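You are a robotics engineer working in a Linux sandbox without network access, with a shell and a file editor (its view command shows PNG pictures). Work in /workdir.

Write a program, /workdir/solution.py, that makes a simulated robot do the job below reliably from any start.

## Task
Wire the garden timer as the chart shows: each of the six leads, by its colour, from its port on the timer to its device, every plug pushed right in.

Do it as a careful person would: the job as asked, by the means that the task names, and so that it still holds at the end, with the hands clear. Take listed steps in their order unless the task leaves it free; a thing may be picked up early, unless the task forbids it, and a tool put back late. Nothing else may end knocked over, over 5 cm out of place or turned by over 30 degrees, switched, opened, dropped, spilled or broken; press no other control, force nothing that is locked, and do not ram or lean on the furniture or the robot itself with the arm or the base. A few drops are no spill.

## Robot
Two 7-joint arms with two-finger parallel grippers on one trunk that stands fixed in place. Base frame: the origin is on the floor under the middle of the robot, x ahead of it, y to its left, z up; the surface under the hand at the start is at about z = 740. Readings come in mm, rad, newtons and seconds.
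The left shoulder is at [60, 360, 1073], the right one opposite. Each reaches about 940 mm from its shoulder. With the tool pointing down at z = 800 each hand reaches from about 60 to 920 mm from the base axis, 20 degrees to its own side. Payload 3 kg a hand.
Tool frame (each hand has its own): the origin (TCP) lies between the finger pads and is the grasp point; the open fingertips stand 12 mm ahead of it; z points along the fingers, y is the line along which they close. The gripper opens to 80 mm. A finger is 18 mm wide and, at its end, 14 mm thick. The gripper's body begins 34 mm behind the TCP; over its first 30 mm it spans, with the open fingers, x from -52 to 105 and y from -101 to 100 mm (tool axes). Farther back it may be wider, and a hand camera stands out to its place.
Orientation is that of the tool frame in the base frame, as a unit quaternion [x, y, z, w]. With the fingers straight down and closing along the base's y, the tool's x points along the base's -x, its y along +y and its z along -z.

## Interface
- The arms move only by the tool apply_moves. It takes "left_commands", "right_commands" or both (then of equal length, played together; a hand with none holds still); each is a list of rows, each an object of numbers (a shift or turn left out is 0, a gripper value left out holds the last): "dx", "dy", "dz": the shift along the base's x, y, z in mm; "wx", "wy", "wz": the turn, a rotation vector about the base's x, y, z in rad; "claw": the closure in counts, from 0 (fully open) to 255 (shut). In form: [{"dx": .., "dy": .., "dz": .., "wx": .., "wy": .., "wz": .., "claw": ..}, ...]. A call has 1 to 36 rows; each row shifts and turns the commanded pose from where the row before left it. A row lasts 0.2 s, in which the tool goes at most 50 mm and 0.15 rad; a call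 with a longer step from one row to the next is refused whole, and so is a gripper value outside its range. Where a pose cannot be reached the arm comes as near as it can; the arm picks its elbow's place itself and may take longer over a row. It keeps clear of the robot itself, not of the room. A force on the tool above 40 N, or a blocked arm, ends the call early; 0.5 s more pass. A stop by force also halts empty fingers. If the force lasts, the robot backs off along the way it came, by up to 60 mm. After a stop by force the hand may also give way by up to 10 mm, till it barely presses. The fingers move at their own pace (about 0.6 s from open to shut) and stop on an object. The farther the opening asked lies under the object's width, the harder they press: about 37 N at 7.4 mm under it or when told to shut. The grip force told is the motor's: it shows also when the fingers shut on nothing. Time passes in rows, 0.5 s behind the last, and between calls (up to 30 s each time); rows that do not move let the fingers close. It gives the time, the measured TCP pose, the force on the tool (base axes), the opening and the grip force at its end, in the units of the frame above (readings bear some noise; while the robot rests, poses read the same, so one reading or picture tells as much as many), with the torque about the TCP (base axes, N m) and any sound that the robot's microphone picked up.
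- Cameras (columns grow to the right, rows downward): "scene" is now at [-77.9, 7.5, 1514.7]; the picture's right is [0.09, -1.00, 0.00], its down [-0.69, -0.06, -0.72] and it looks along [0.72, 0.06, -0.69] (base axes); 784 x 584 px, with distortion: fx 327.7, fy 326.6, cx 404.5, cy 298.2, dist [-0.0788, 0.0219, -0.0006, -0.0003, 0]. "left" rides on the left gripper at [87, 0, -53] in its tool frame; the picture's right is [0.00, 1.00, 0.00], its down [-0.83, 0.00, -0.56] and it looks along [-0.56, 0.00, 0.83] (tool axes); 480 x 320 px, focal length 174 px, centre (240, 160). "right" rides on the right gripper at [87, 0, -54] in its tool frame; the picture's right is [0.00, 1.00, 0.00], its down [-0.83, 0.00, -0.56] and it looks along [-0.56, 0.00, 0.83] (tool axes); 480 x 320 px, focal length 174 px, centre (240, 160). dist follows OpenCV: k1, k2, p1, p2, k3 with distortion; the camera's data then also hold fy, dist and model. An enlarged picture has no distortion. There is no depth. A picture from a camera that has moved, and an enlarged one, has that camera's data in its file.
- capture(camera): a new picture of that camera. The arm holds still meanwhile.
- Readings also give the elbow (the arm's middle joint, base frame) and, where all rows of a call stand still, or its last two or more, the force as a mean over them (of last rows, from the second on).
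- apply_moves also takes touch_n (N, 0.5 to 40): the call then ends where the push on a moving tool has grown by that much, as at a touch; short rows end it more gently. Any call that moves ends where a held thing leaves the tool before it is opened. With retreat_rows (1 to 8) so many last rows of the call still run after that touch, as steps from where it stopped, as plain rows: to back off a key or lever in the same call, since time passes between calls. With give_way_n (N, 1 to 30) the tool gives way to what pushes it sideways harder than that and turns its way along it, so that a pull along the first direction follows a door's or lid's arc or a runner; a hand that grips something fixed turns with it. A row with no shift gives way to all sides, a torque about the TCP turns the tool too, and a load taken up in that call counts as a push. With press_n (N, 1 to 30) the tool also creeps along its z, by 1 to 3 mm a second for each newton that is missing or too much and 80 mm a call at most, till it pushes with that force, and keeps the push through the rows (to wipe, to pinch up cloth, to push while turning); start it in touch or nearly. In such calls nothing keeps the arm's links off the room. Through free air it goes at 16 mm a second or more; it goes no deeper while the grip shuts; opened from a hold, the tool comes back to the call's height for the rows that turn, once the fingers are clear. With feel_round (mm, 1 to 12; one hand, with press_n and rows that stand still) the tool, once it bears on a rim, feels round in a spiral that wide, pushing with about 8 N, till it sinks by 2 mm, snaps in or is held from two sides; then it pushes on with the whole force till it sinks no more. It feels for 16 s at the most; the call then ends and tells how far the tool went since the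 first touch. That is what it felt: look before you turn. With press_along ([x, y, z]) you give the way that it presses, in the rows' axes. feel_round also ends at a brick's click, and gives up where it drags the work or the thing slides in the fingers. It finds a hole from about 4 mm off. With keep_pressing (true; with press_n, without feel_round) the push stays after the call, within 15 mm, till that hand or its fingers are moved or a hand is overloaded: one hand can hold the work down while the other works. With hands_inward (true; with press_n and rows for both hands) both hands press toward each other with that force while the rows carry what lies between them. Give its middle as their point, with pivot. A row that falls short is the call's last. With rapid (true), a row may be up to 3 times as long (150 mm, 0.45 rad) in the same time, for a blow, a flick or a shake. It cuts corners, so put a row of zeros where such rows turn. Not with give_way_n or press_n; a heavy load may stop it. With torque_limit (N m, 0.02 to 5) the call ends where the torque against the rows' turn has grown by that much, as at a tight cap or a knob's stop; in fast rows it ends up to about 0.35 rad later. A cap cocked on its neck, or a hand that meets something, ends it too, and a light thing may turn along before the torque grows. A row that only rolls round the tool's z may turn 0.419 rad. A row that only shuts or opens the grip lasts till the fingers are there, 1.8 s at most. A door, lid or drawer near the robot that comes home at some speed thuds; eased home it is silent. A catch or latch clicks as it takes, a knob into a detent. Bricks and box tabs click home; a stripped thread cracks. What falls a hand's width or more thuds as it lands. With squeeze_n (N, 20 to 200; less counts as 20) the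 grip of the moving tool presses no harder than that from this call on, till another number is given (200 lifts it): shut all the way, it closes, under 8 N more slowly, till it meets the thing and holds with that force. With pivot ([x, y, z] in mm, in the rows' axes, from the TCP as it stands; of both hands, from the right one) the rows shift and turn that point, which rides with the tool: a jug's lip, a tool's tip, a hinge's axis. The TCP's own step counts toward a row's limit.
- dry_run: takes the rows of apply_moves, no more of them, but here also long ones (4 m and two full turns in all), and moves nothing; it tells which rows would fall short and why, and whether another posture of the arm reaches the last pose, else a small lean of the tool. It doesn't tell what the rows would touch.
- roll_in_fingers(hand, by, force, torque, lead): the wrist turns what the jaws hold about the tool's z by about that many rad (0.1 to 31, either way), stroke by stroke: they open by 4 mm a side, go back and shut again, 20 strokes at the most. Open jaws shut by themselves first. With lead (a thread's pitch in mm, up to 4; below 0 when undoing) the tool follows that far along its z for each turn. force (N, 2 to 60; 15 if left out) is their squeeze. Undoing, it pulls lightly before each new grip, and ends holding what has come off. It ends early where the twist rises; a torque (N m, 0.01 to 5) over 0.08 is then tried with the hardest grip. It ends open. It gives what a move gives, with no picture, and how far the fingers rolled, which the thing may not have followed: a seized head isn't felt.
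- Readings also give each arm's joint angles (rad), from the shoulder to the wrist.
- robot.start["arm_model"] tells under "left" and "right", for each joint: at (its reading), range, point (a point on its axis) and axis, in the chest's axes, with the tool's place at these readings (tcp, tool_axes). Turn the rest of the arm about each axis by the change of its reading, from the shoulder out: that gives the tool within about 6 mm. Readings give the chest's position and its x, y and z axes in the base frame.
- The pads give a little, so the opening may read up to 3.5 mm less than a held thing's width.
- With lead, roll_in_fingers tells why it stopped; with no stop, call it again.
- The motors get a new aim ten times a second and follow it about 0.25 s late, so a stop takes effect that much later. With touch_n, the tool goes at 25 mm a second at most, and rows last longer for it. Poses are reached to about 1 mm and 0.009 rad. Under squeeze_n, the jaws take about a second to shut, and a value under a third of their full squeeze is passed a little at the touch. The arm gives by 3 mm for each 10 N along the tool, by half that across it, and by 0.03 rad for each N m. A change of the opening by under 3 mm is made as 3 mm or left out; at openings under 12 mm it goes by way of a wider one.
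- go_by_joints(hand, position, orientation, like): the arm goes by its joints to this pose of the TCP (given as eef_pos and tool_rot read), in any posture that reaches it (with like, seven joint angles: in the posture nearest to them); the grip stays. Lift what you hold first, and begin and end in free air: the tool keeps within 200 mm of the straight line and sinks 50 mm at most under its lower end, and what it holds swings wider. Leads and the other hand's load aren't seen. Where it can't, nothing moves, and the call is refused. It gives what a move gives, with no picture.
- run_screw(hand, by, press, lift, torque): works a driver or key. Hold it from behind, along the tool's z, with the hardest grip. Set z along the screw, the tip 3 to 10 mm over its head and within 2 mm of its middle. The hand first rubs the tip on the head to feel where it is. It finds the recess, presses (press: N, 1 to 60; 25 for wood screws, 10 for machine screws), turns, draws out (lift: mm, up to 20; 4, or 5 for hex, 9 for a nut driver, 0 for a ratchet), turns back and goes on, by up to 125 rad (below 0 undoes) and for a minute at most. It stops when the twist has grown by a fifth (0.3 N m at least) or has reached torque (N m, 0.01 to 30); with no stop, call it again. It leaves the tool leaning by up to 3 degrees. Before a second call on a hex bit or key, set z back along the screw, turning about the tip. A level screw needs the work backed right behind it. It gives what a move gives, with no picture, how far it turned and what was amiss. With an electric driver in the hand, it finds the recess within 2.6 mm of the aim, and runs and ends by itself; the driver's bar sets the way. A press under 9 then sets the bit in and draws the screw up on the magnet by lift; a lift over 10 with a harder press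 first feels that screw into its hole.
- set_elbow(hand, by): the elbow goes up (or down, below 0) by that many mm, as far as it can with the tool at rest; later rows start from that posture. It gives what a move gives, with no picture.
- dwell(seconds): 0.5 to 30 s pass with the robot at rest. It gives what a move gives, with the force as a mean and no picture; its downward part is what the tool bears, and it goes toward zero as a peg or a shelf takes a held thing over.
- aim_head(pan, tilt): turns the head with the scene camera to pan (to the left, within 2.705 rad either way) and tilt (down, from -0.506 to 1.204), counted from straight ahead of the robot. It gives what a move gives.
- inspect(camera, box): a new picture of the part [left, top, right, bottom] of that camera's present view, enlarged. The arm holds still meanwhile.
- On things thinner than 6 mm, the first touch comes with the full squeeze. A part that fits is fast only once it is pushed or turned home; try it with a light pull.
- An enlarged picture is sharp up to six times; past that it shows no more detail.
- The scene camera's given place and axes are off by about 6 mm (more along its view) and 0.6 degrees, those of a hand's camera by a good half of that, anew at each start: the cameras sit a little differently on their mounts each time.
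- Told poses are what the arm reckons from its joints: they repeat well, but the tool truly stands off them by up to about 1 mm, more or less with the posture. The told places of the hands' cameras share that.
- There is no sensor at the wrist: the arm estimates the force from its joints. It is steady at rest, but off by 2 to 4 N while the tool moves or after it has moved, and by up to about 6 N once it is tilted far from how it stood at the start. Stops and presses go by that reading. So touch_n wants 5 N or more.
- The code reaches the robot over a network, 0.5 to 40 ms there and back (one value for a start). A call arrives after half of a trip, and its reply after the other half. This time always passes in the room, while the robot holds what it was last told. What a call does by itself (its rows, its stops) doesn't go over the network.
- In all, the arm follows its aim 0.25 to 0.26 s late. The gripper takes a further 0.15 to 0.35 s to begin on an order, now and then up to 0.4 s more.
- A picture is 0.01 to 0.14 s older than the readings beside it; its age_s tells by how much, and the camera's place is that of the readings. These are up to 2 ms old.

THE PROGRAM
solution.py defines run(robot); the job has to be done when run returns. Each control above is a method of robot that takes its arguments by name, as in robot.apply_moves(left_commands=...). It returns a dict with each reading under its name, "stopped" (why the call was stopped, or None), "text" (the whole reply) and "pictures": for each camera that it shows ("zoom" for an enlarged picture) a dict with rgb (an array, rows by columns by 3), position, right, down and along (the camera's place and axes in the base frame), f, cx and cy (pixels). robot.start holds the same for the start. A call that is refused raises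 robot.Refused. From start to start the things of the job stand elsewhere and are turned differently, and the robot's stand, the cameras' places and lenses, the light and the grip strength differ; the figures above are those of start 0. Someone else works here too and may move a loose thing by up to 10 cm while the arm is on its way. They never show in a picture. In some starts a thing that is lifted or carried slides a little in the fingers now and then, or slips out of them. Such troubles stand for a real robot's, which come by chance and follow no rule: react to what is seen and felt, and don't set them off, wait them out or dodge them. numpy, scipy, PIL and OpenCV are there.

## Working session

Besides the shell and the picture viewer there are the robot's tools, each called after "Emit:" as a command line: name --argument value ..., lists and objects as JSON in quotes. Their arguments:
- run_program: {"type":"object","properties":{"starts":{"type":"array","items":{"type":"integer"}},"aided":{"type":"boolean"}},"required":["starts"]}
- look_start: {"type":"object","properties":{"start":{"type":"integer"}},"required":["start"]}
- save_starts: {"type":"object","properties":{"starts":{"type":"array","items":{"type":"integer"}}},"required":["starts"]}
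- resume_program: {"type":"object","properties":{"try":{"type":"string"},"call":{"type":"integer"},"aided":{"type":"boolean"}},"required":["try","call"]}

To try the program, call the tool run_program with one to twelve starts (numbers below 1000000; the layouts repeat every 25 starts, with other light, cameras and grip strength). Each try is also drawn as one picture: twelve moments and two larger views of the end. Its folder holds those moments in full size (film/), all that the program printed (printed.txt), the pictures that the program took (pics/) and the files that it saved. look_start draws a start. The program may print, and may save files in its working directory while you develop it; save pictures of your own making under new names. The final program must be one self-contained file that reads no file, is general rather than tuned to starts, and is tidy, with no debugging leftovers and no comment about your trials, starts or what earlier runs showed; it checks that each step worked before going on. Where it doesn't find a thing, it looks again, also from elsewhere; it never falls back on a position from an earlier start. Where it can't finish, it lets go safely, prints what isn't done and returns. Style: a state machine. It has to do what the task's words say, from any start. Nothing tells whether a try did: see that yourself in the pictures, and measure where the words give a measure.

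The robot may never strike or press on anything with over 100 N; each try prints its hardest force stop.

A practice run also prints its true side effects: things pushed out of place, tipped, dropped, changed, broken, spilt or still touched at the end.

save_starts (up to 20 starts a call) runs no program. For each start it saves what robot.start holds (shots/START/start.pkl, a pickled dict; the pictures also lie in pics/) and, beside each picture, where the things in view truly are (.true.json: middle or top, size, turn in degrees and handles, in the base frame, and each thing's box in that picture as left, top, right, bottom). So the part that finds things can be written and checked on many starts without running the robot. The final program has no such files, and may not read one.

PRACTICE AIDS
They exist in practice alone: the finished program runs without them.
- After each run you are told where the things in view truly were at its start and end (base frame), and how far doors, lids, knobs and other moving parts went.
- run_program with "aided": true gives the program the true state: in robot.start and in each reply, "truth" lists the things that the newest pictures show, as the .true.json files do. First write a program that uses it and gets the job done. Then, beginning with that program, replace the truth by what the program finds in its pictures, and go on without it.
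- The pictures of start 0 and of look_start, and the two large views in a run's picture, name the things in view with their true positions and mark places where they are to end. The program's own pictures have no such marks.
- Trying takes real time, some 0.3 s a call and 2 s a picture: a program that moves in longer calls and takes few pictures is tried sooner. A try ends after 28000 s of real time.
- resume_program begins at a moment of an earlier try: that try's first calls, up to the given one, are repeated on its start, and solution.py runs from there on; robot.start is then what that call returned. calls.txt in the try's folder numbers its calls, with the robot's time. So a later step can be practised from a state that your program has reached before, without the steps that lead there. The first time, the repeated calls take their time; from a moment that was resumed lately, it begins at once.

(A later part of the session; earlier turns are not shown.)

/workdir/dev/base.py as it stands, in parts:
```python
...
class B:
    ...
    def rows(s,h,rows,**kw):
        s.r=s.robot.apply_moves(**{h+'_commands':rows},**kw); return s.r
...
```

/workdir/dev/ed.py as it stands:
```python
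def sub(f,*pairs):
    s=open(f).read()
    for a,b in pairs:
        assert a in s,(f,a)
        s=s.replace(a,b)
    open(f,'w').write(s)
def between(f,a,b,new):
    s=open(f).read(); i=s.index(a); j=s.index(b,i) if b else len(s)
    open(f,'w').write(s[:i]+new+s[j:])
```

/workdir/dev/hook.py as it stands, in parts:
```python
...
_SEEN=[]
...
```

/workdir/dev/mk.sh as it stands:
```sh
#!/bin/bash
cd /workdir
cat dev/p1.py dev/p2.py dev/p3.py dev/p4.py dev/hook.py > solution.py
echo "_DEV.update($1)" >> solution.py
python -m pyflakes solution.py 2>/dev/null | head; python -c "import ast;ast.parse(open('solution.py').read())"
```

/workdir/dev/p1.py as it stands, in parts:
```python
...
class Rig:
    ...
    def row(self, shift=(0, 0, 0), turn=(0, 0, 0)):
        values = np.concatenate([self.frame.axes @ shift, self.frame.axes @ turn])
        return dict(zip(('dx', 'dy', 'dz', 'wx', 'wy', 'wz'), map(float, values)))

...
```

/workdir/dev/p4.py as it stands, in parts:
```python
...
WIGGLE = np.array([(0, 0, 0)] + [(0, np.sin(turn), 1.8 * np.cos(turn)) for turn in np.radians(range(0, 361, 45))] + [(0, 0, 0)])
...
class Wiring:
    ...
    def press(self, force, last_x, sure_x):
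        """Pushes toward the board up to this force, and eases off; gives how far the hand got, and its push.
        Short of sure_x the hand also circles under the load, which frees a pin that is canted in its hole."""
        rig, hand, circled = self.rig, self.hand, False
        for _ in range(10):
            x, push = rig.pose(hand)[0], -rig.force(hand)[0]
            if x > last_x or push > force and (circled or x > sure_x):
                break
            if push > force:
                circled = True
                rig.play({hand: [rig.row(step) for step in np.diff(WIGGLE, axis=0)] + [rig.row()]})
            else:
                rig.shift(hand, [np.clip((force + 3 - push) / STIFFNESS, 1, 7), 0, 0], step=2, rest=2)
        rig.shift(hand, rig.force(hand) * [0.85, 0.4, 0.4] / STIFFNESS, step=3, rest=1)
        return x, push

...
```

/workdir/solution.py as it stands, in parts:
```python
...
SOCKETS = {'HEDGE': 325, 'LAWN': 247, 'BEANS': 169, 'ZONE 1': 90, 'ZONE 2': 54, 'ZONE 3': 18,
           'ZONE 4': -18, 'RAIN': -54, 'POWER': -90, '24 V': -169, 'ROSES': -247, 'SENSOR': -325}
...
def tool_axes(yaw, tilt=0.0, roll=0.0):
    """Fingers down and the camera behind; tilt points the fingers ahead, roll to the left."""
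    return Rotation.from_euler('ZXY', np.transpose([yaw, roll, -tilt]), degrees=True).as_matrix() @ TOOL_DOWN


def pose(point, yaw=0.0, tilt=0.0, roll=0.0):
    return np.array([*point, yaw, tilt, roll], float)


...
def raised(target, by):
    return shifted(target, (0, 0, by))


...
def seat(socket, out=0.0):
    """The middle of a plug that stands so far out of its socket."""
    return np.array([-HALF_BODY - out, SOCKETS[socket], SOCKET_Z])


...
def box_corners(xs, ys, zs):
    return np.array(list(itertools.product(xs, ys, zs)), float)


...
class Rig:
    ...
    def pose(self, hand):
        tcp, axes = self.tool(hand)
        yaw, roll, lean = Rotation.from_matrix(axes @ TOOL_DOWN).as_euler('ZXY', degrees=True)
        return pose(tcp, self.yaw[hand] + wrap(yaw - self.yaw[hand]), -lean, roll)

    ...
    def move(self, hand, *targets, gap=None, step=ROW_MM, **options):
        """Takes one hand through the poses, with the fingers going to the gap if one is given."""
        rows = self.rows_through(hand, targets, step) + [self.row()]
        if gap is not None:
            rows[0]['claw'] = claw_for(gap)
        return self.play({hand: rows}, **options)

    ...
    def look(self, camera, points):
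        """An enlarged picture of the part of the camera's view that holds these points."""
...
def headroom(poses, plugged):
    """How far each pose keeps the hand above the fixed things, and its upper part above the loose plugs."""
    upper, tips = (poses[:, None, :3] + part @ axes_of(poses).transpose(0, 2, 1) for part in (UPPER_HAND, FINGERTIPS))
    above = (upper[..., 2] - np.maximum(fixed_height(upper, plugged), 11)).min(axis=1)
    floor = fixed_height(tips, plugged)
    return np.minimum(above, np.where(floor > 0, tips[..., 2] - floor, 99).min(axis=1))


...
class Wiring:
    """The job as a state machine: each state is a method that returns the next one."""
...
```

Emit:
resume_program --try "018_start5" --call 1432

```text
start 5: the program ran to its end; ended at 2335 s after 31 calls; force stops 0; side effects: none; picture: runs/025_start5/film.png
truly, at the start (base frame, mm): green lead middle [662.0, -256.0, 742.0]; green plug middle [652.0, -90.0, 746.0], turned 162.0 degrees; green plug middle [681.0, -152.0, 746.0], turned -2.0 degrees; yellow lead middle [581.0, 206.0, 742.0]; yellow plug middle [568.0, 38.0, 746.0], turned 172.0 degrees; yellow plug middle [601.0, 103.0, 746.0], turned 175.0 degrees; red lead middle [661.0, 183.0, 747.0]; red plug middle [728.0, 34.0, 746.0], turned -151.0 degrees; red plug middle [724.0, 107.0, 746.0], turned 32.0 degrees; blue lead middle [605.0, -330.0, 742.0]; blue plug middle [569.0, -163.0, 746.0], turned 17.0 degrees; blue plug middle [606.0, -233.0, 746.0], turned 16.0 degrees; white lead middle [682.0, 292.0, 742.0]; white plug middle [647.0, 128.0, 746.0], turned 173.0 degrees; white plug middle [688.0, 189.0, 746.0], turned 172.0 degrees; black lead middle [700.0, -168.0, 742.0]
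truly, at the end (base frame, mm): green lead middle [642.0, 182.0, 769.0]; green plug middle [762.0, 90.0, 787.0], turned 89.0 degrees; green plug middle [762.0, 247.0, 787.0], turned -88.0 degrees; yellow lead middle [691.0, 202.0, 768.0]; yellow plug middle [761.0, 54.0, 786.0], turned -147.0 degrees; yellow plug middle [762.0, 325.0, 787.0], turned 91.0 degrees; red lead middle [667.0, -118.0, 766.0]; red plug middle [762.0, -247.0, 787.0], turned -88.0 degrees; red plug middle [761.0, 18.0, 786.0], turned -167.0 degrees; blue lead middle [667.0, 21.0, 768.0]; blue plug middle [762.0, 168.0, 787.0], turned -87.0 degrees; blue plug middle [761.0, -19.0, 787.0], turned -59.0 degrees; white lead middle [693.0, -202.0, 782.0]; white plug middle [761.0, -55.0, 787.0], turned -91.0 degrees; white plug middle [761.0, -325.0, 786.0], turned 97.0 degrees; black lead middle [663.0, -85.0, 766.0]
grip [-46.3, -325.6, 53.1] [-1.6, 1.1, 1.2] 6.3
push [-46.0, -325.7, 51.6] [-20.6, 1.7, 4.7] 5.9
push [-45.7, -325.4, 50.8] [-23.3, 2.3, 4.4] 5.9
(0, 0, 1.5) [-45.6, -325.4, 50.8] [-21.7, 2.2, 0.7] 5.9
(0, 0, 1.5) [-45.6, -325.4, 51.1] [-21.3, 2.2, -0.6] 5.9
(0, 0, 1.5) [-43.2, -325.0, 54.2] [-15.3, 1.0, -0.8] 6.3
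(0, 0, 1.5) [-42.6, -324.7, 56.1] [-14.6, 0.8, -1.1] 6.3
(0, 0, -3) [-42.4, -324.8, 54.8] [-15.8, 0.0, 2.0] 6.3
(0, 0, -3) [-42.4, -324.9, 53.0] [-18.1, 0.2, 6.7] 6.3
(0, 0, -1.5) [-42.5, -325.0, 52.7] [-18.6, 0.9, 8.4] 6.3
(0, 0, -1.5) [-42.7, -324.9, 52.6] [-19.7, -0.3, 10.4] 6.3
(0, 0, -1.5) [-42.7, -324.9, 52.4] [-20.5, 0.8, 12.5] 6.3
(0, 0, 4.5) [-42.7, -325.0, 52.5] [-17.0, 1.2, 5.7] 6.3
(0, 1.5, 0) [-42.6, -324.7, 52.6] [-16.9, -1.5, 5.8] 6.3
(0, 1.5, 0) [-42.6, -324.5, 52.6] [-17.2, -2.9, 5.6] 6.1
(0, -3, 0) [-42.6, -324.8, 52.6] [-17.1, 0.9, 5.7] 6.1
(0, -1.5, 0) [-42.6, -325.0, 52.6] [-17.1, 2.4, 5.6] 6.1
(0, -1.5, 0) [-42.6, -325.2, 52.6] [-16.9, 4.2, 5.5] 6.3
(0, 3, 0) [-42.6, -325.0, 52.6] [-17.1, 0.0, 5.6] 6.3
ease [-43.2, -324.8, 54.1] [7.3, 1.4, 0.4] 6.3
-1.2614182988796192
All twelve plugs are seen right in.
rounds 43 troubles 0 t 2334.4
```

```bash
cd /workdir/dev; python - <<'E'
from ed import *
import re
s=open('p4.py').read()
s=re.sub(r"WIGGLE = .*\n","# The steps, sideways and up, of a hand that rocks a plug; a pushing hand sinks, so they go mostly up.\nROCKING = np.repeat([(0, 0, 1.5), (0, 0, -1.5), (0, 1.5, 0), (0, -1.5, 0), (0, 1.5, 0), (0, 0, -1.5), (0, 0, 1.5)],\n                    (4, 3, 2, 4, 2, 2, 2), axis=0)\n",s)
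open('p4.py','w').write(s)
sub('p4.py',("[rig.row(step) for step in np.diff(WIGGLE, axis=0)]","[rig.row(step) for step in ROCKING]"),
("also circles under the load","also rocks under the load"),("circled","rocked"))
s=open('hook.py').read()
s=re.sub(r"    if len\(rows\)==1 and len.*\n","    if len(rows)==1 and len(list(rows.values())[0])==len(ROCKING)+1 and not k and abs(list(rows.values())[0][0]['dz']-1.5)<1e-6: _SEEN.append('W')\n",s)
open('hook.py','w').write(s)
E
./mk.sh "stop=47,resume=('018_start5',44)"
```

```text
(no output)
```

Emit:
resume_program --try "018_start5" --call 1432

```text
start 5: the program ran to its end; ended at 2329 s after 42 calls; force stops 0; side effects: none; picture: runs/026_start5/film.png
truly, at the start (base frame, mm): green lead middle [662.0, -256.0, 742.0]; green plug middle [652.0, -90.0, 746.0], turned 162.0 degrees; green plug middle [681.0, -152.0, 746.0], turned -2.0 degrees; yellow lead middle [581.0, 206.0, 742.0]; yellow plug middle [568.0, 38.0, 746.0], turned 172.0 degrees; yellow plug middle [601.0, 103.0, 746.0], turned 175.0 degrees; red lead middle [661.0, 183.0, 747.0]; red plug middle [728.0, 34.0, 746.0], turned -151.0 degrees; red plug middle [724.0, 107.0, 746.0], turned 32.0 degrees; blue lead middle [605.0, -330.0, 742.0]; blue plug middle [569.0, -163.0, 746.0], turned 17.0 degrees; blue plug middle [606.0, -233.0, 746.0], turned 16.0 degrees; white lead middle [682.0, 292.0, 742.0]; white plug middle [647.0, 128.0, 746.0], turned 173.0 degrees; white plug middle [688.0, 189.0, 746.0], turned 172.0 degrees; black lead middle [700.0, -168.0, 742.0]
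truly, at the end (base frame, mm): green lead middle [642.0, 182.0, 769.0]; green plug middle [762.0, 90.0, 787.0], turned 89.0 degrees; green plug middle [762.0, 247.0, 787.0], turned -88.0 degrees; yellow lead middle [691.0, 202.0, 768.0]; yellow plug middle [761.0, 54.0, 786.0], turned -147.0 degrees; yellow plug middle [762.0, 325.0, 787.0], turned 91.0 degrees; red lead middle [667.0, -118.0, 766.0]; red plug middle [762.0, -247.0, 787.0], turned -88.0 degrees; red plug middle [761.0, 18.0, 786.0], turned -167.0 degrees; blue lead middle [667.0, 21.0, 768.0]; blue plug middle [762.0, 168.0, 787.0], turned -87.0 degrees; blue plug middle [761.0, -19.0, 787.0], turned -59.0 degrees; white lead middle [693.0, -202.0, 781.0]; white plug middle [761.0, -54.0, 787.0], turned -91.0 degrees; white plug middle [761.0, -325.0, 786.0], turned 99.0 degrees; black lead middle [663.0, -85.0, 766.0]
All twelve plugs are seen right in.
rounds 45 troubles 0 t 2329.4
```

```bash
cd /workdir/dev; grep -E "press_home|survey|choose" ../runs/026_start5/log.txt | sed -E 's/yel325.*red-247:[^ ]* //' | cut -c1-200
```

```text
#1432 t2298 8s survey R44 in 12 whi-325:1.00/2.5 |  
#1447 t2298 0s choose white->SENSOR right cost 0.0/0.0 direct [-47.8, -325.0, 52.8, 0.0, 16.0, 0.0] cover  
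#1449 t2319 21s press_home [-43.0, -324.8, 52.9, 0.1, 16.0, 0.1] gap 6.1 F [-4.5, -0.3, -2.3] (6.6,2) (6.4,22) (6.1,29) W (2.4,21) (1.6,32) 
#1458 t2325 7s survey R45 in 12 whi-325:1.00/-0.8 |  
#1473 t2325 0s choose  cover  
```

```bash
cd /workdir/dev; cat > exp_tail.py <<'E'

def _exp(self):
    rig=self.rig; h='right'; ims=[]
    rig.robot.capture(camera='scene')
    tr=rig.robot.truth; tr=tr['things'] if isinstance(tr,dict) else tr
    for t in tr:
        if 'plug' in t['name']:
            c=t['centre']; s=min(SOCKETS,key=lambda n:abs(SOCKETS[n]-c[1])); print(s,c,round(self.plugged[s],1),end='; ')
    for s in ('SENSOR','24 V','ZONE 3'):
        c=seat(s,-12)
        for yaw,tilt,z in ((0,-25,125),):
            ax=tool_axes(yaw,tilt); cam=ax@rig.mount[h][0]; look=ax@np.array([-.56,0,.83])
            t=(z+cam[2]-c[2])/-look[2]; tcp=c-t*look-cam
            p=pose(tcp,yaw,tilt); 
            if headroom(p[None],self.plugged)[0]<15: p=raised(p,15-headroom(p[None],self.plugged)[0])
            rig.move(h,raised(p,40),p,gap=80)
            ims.append(rig.look(h,c+box_corners((-25,25),(-25,25),(0,))).rgb)
    cv2.imwrite('rel.png',np.hstack(ims)[...,::-1])
Wiring.finish=_exp
E
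./mk.sh "stop=47,resume=('018_start5',44)"; cat exp_tail.py >> ../solution.py
```

```text
(no output)
```

Emit:
resume_program --try "018_start5" --call 1432 --aided true

```text
start 5: the program ran to its end; ended at 2330 s after 47 calls; force stops 0; side effects: none; picture: runs/027_start5/film.png
truly, at the start (base frame, mm): green lead middle [662.0, -256.0, 742.0]; green plug middle [652.0, -90.0, 746.0], turned 162.0 degrees; green plug middle [681.0, -152.0, 746.0], turned -2.0 degrees; yellow lead middle [581.0, 206.0, 742.0]; yellow plug middle [568.0, 38.0, 746.0], turned 172.0 degrees; yellow plug middle [601.0, 103.0, 746.0], turned 175.0 degrees; red lead middle [661.0, 183.0, 747.0]; red plug middle [728.0, 34.0, 746.0], turned -151.0 degrees; red plug middle [724.0, 107.0, 746.0], turned 32.0 degrees; blue lead middle [605.0, -330.0, 742.0]; blue plug middle [569.0, -163.0, 746.0], turned 17.0 degrees; blue plug middle [606.0, -233.0, 746.0], turned 16.0 degrees; white lead middle [682.0, 292.0, 742.0]; white plug middle [647.0, 128.0, 746.0], turned 173.0 degrees; white plug middle [688.0, 189.0, 746.0], turned 172.0 degrees; black lead middle [700.0, -168.0, 742.0]
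truly, at the end (base frame, mm): green lead middle [642.0, 182.0, 769.0]; green plug middle [762.0, 90.0, 787.0], turned 89.0 degrees; green plug middle [762.0, 247.0, 787.0], turned -88.0 degrees; yellow lead middle [691.0, 202.0, 768.0]; yellow plug middle [761.0, 54.0, 786.0], turned -147.0 degrees; yellow plug middle [762.0, 325.0, 787.0], turned 91.0 degrees; red lead middle [667.0, -118.0, 766.0]; red plug middle [762.0, -247.0, 787.0], turned -88.0 degrees; red plug middle [761.0, 18.0, 786.0], turned -167.0 degrees; blue lead middle [667.0, 21.0, 768.0]; blue plug middle [762.0, 168.0, 787.0], turned -87.0 degrees; blue plug middle [761.0, -19.0, 787.0], turned -59.0 degrees; white lead middle [693.0, -202.0, 781.0]; white plug middle [761.0, -54.0, 787.0], turned -91.0 degrees; white plug middle [761.0, -325.0, 786.0], turned 101.0 degrees; black lead middle [663.0, -85.0, 766.0]
ZONE 1 [762.0, 90.0, 787.0] -3.0; LAWN [762.0, 247.0, 787.0] -2.9; ZONE 2 [761.0, 54.0, 786.0] -3.0; HEDGE [762.0, 325.0, 787.0] -2.7; ROSES [762.0, -247.0, 787.0] -1.9; ZONE 3 [761.0, 18.0, 786.0] -2.4; BEANS [762.0, 168.0, 787.0] -2.7; ZONE 4 [761.0, -19.0, 787.0] -2.7; RAIN [761.0, -54.0, 787.0] -2.4; SENSOR [761.0, -325.0, 786.0] -1.2; All twelve plugs are seen right in.
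rounds 45 troubles 0 t 2329.6
```

View /workdir/runs/027_start5/rel.png

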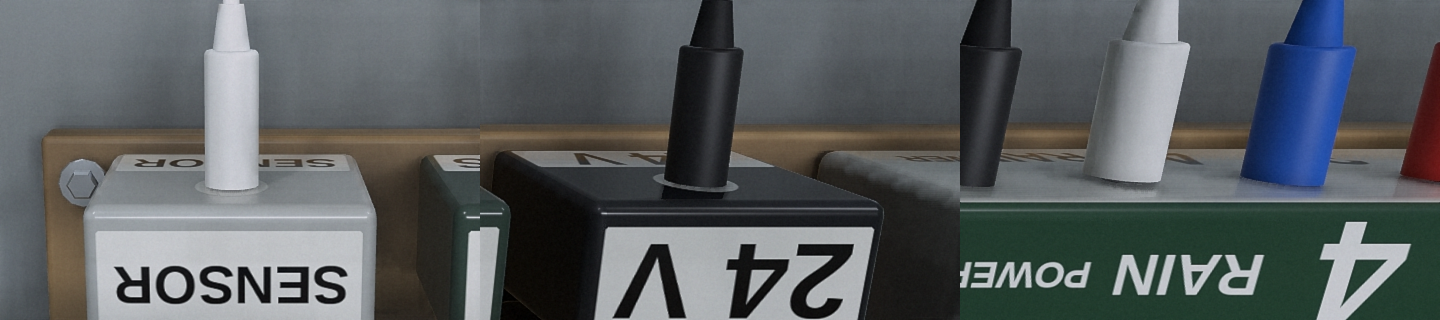

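```bash
cd /workdir/dev; ./mk.sh "stop=55"; rm -rf ../runs/0{02,03,04,05,06,07,08,09,10,11,12,13}_*/pics; df -h /workdir | tail -1
```

```text
/dev/vda        252G  6.4G   75G   8% /
```

Emit:
run_program --starts '[8,9,10,11]'

```text
start 8: the program ran to its end; ended at 2266 s after 1492 calls; force stops 0; side effects: none; picture: runs/028_start8/film.png
truly, at the start (base frame, mm): green lead middle [647.0, -284.0, 742.0]; green plug middle [644.0, -116.0, 746.0], turned 167.0 degrees; green plug middle [673.0, -183.0, 746.0], turned 173.0 degrees; yellow lead middle [521.0, 154.0, 732.0]; yellow plug middle [576.0, -4.0, 746.0], turned -154.0 degrees; yellow plug middle [577.0, 69.0, 746.0], turned -154.0 degrees; red lead middle [707.0, 234.0, 742.0]; red plug middle [707.0, 66.0, 746.0], turned -177.0 degrees; red plug middle [734.0, 134.0, 746.0], turned 11.0 degrees; blue lead middle [548.0, -356.0, 742.0]; blue plug middle [573.0, -190.0, 746.0], turned -13.0 degrees; blue plug middle [590.0, -261.0, 746.0], turned -13.0 degrees; white lead middle [652.0, 166.0, 742.0]; white plug middle [624.0, 0.0, 746.0], turned 165.0 degrees; white plug middle [662.0, 62.0, 746.0], turned 176.0 degrees; black lead middle [710.0, -173.0, 742.0]
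truly, at the end (base frame, mm): green lead middle [592.0, -45.0, 753.0]; green plug middle [762.0, 40.0, 787.0], turned 90.0 degrees; green plug middle [657.0, -118.0, 746.0], turned -89.0 degrees; yellow lead middle [516.0, 145.0, 724.0]; yellow plug middle [580.0, -7.0, 746.0], turned -148.0 degrees; yellow plug middle [573.0, 68.0, 746.0], turned -149.0 degrees; red lead middle [689.0, 228.0, 742.0]; red plug middle [709.0, 51.0, 746.0], turned 159.0 degrees; red plug middle [737.0, 150.0, 746.0], turned 6.0 degrees; blue lead middle [639.0, 1.0, 766.0]; blue plug middle [761.0, 118.0, 787.0], turned -86.0 degrees; blue plug middle [762.0, -68.0, 787.0], turned -84.0 degrees; white lead middle [637.0, 166.0, 742.0]; white plug middle [624.0, 0.0, 746.0], turned 170.0 degrees; white plug middle [662.0, 62.0, 746.0], turned 174.0 degrees; black lead middle [657.0, -216.0, 775.0]
 apart on the yellow lead
approach: the yellow cable isn't seen where it was
take: the fingers stand 0.0 mm apart on the yellow lead
approach: the yellow cable isn't seen where it was
approach: the yellow plug isn't seen where it was
take: the fingers stand 0.0 mm apart on the yellow lead
approach: the fingers have no room at the red lead
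take: the fingers stand 0.0 mm apart on the red lead
take: the fingers stand 0.0 mm apart on the red lead
take: the fingers stand 0.0 mm apart on the red lead
take: the fingers stand 0.0 mm apart on the red lead
take: the fingers stand 0.0 mm apart on the red lead
take: the fingers stand 0.0 mm apart on the red lead
take: the fingers stand 0.0 mm apart on the red lead
take: the fingers stand 0.0 mm apart on the white lead
approach: the white cable isn't seen where it was
approach: the fingers have no room at the white lead
take: the fingers stand 0.0 mm apart on the white lead
take: the fingers stand 0.0 mm apart on the white lead
take: the fingers stand 0.0 mm apart on the white lead
take: the fingers stand 0.0 mm apart on the white lead
take: the fingers stand 0.0 mm apart on the white lead
survey: the green lead isn't seen where it was let go
approach: the yellow plug isn't seen where it was
take: the fingers stand 5.7 mm apart on the yellow lead
take: the fingers stand 0.0 mm apart on the yellow lead
take: the fingers met something beside the yellow lead
approach: the yellow cable isn't seen where it was
take: the fingers stand 0.0 mm apart on the yellow lead
approach: the yellow plug isn't seen where it was
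approach: the yellow plug isn't seen where it was
take: the fingers stand 0.0 mm apart on the red lead
take: the fingers stand 0.0 mm apart on the red lead
take: the fingers stand 0.0 mm apart on the red lead
take: the fingers stand 0.0 mm apart on the red lead
take: the fingers stand 0.0 mm apart on the red lead
take: the fingers stand 0.0 mm apart on the red lead
take: the fingers stand 0.0 mm apart on the red lead
take: the fingers stand 0.0 mm apart on the red lead
take: the fingers stand 0.0 mm apart on the white lead
take: the fingers stand 0.0 mm apart on the white lead
take: the fingers stand 0.0 mm apart on the white lead
approach: the white cable isn't seen where it was
take: the fingers stand 0.0 mm apart on the white lead
Not done: yellow to HEDGE, green to LAWN, blue to BEANS, green to ZONE 1, yellow to ZONE 2, red to ZONE 3, white to RAIN, red to ROSES, white to SENSOR
rounds 55 troubles 48 t 2265.2

start 9: the program ran to its end; ended at 1431 s after 897 calls; force stops 0; side effects: none; picture: runs/028_start9/film.png
truly, at the start (base frame, mm): green lead middle [619.0, -195.0, 742.0]; green plug middle [646.0, -29.0, 746.0], turned 156.0 degrees; green plug middle [662.0, -100.0, 746.0], turned 163.0 degrees; yellow lead middle [598.0, 314.0, 744.0]; yellow plug middle [595.0, 146.0, 746.0], turned -175.0 degrees; yellow plug middle [618.0, 212.0, 746.0], turned -174.0 degrees; red lead middle [716.0, 222.0, 742.0]; red plug middle [718.0, 55.0, 746.0], turned -178.0 degrees; red plug middle [745.0, 123.0, 746.0], turned 10.0 degrees; blue lead middle [539.0, -248.0, 742.0]; blue plug middle [562.0, -82.0, 746.0], turned -13.0 degrees; blue plug middle [580.0, -152.0, 746.0], turned -13.0 degrees; white lead middle [634.0, 310.0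, 742.0]; white plug middle [662.0, 147.0, 746.0], turned 9.0 degrees; white plug middle [675.0, 215.0, 746.0], turned -172.0 degrees; black lead middle [680.0, -213.0, 742.0]
truly, at the end (base frame, mm): green lead middle [646.0, 156.0, 768.0]; green plug middle [762.0, 90.0, 787.0], turned 90.0 degrees; green plug middle [762.0, 247.0, 787.0], turned 91.0 degrees; yellow lead middle [648.0, 195.0, 760.0]; yellow plug middle [761.0, 54.0, 787.0], turned 94.0 degrees; yellow plug middle [762.0, 325.0, 787.0], turned -93.0 degrees; red lead middle [667.0, -123.0, 765.0]; red plug middle [761.0, 17.0, 786.0], turned 93.0 degrees; red plug middle [762.0, -247.0, 787.0], turned 93.0 degrees; blue lead middle [666.0, 76.0, 762.0]; blue plug middle [762.0, -18.0, 787.0], turned 82.0 degrees; blue plug middle [761.0, 169.0, 787.0], turned -80.0 degrees; white lead middle [691.0, -194.0, 757.0]; white plug middle [762.0, -325.0, 787.0], turned 92.0 degrees; white plug middle [762.0, -54.0, 787.0], turned -94.0 degrees; black lead middle [641.0, -123.0, 769.0]
All twelve plugs are seen right in.
rounds 22 troubles 0 t 1430.8

start 10: the program ran to its end; ended at 1451 s after 954 calls; force stops 0; side effects: none; picture: runs/028_start10/film.png
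truly, at the start (base frame, mm): green lead middle [641.0, -215.0, 742.0]; green plug middle [641.0, -42.0, 746.0], turned 173.0 degrees; green plug middle [656.0, -121.0, 746.0], turned 177.0 degrees; yellow lead middle [574.0, 302.0, 742.0]; yellow plug middle [550.0, 136.0, 746.0], turned 177.0 degrees; yellow plug middle [587.0, 199.0, 746.0], turned -180.0 degrees; red lead middle [684.0, 240.0, 742.0]; red plug middle [713.0, 74.0, 746.0], turned -167.0 degrees; red plug middle [728.0, 146.0, 746.0], turned 23.0 degrees; blue lead middle [594.0, -138.0, 742.0]; blue plug middle [573.0, 28.0, 746.0], turned 44.0 degrees; blue plug middle [608.0, -36.0, 746.0], turned 128.0 degrees; white lead middle [630.0, 208.0, 742.0]; white plug middle [648.0, 41.0, 746.0], turned 148.0 degrees; white plug middle [668.0, 112.0, 746.0], turned -173.0 degrees; black lead middle [737.0, -175.0, 748.0]
truly, at the end (base frame, mm): green lead middle [657.0, 249.0, 759.0]; green plug middle [762.0, 140.0, 787.0], turned 90.0 degrees; green plug middle [762.0, 297.0, 787.0], turned -92.0 degrees; yellow lead middle [684.0, 297.0, 764.0]; yellow plug middle [761.0, 104.0, 787.0], turned -143.0 degrees; yellow plug middle [761.0, 375.0, 787.0], turned 93.0 degrees; red lead middle [679.0, -79.0, 766.0]; red plug middle [761.0, 67.0, 787.0], turned 107.0 degrees; red plug middle [762.0, -197.0, 787.0], turned 97.0 degrees; blue lead middle [640.0, 104.0, 757.0]; blue plug middle [762.0, 219.0, 787.0], turned -85.0 degrees; blue plug middle [761.0, 32.0, 786.0], turned -22.0 degrees; white lead middle [663.0, -149.0, 768.0]; white plug middle [761.0, -4.0, 787.0], turned 92.0 degrees; white plug middle [761.0, -275.0, 786.0], turned -110.0 degrees; black lead middle [644.0, -94.0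, 764.0]
draw_out: the red lead was held up
survey: an arm was held up on its way
survey: an arm was held up on its way
approach: the fingers have no room at the red lead
All twelve plugs are seen right in.
rounds 27 troubles 4 t 1451.3

start 11: the program ran to its end; ended at 1786 s after 1140 calls; force stops 0; side effects: none; picture: runs/028_start11/film.png
truly, at the start (base frame, mm): green lead middle [646.0, -384.0, 743.0]; green plug middle [636.0, -214.0, 746.0], turned 2.0 degrees; green plug middle [667.0, -286.0, 746.0], turned -5.0 degrees; yellow lead middle [524.0, 131.0, 733.0]; yellow plug middle [555.0, -33.0, 746.0], turned -165.0 degrees; yellow plug middle [570.0, 41.0, 746.0], turned -162.0 degrees; red lead middle [680.0, 25.0, 742.0]; red plug middle [625.0, -133.0, 746.0], turned 161.0 degrees; red plug middle [673.0, -78.0, 746.0], turned -12.0 degrees; blue lead middle [619.0, -400.0, 743.0]; blue plug middle [565.0, -237.0, 746.0], turned 19.0 degrees; blue plug middle [612.0, -302.0, 746.0], turned -163.0 degrees; white lead middle [578.0, 108.0, 742.0]; white plug middle [620.0, -54.0, 746.0], turned 29.0 degrees; white plug middle [630.0, 18.0, 746.0], turned -165.0 degrees; black lead middle [713.0, -330.0, 742.0]
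truly, at the end (base frame, mm): green lead middle [650.0, 88.0, 762.0]; green plug middle [761.0, -10.0, 787.0], turned 89.0 degrees; green plug middle [762.0, 146.0, 787.0], turned 92.0 degrees; yellow lead middle [650.0, 102.0, 762.0]; yellow plug middle [762.0, -46.0, 787.0], turned -91.0 degrees; yellow plug middle [762.0, 225.0, 787.0], turned 94.0 degrees; red lead middle [717.0, -228.0, 776.0]; red plug middle [762.0, -347.0, 787.0], turned 90.0 degrees; red plug middle [762.0, -83.0, 787.0], turned 90.0 degrees; blue lead middle [676.0, 1.0, 768.0]; blue plug middle [761.0, 69.0, 787.0], turned -92.0 degrees; blue plug middle [761.0, -118.0, 787.0], turned 93.0 degrees; white lead middle [694.0, -337.0, 773.0]; white plug middle [761.0, -425.0, 787.0], turned 87.0 degrees; white plug middle [761.0, -155.0, 787.0], turned -81.0 degrees; black lead middle [649.0, -202.0, 762.0]
approach: the white cable isn't seen where it was
approach: the white plug isn't seen where it was
approach: the fingers have no room at the white lead
haul_in: the white lead was held up
take: the fingers met something beside the white lead
take: the fingers stand 0.0 mm apart on the blue lead
All twelve plugs are seen right in.
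rounds 32 troubles 6 t 1785.7
```

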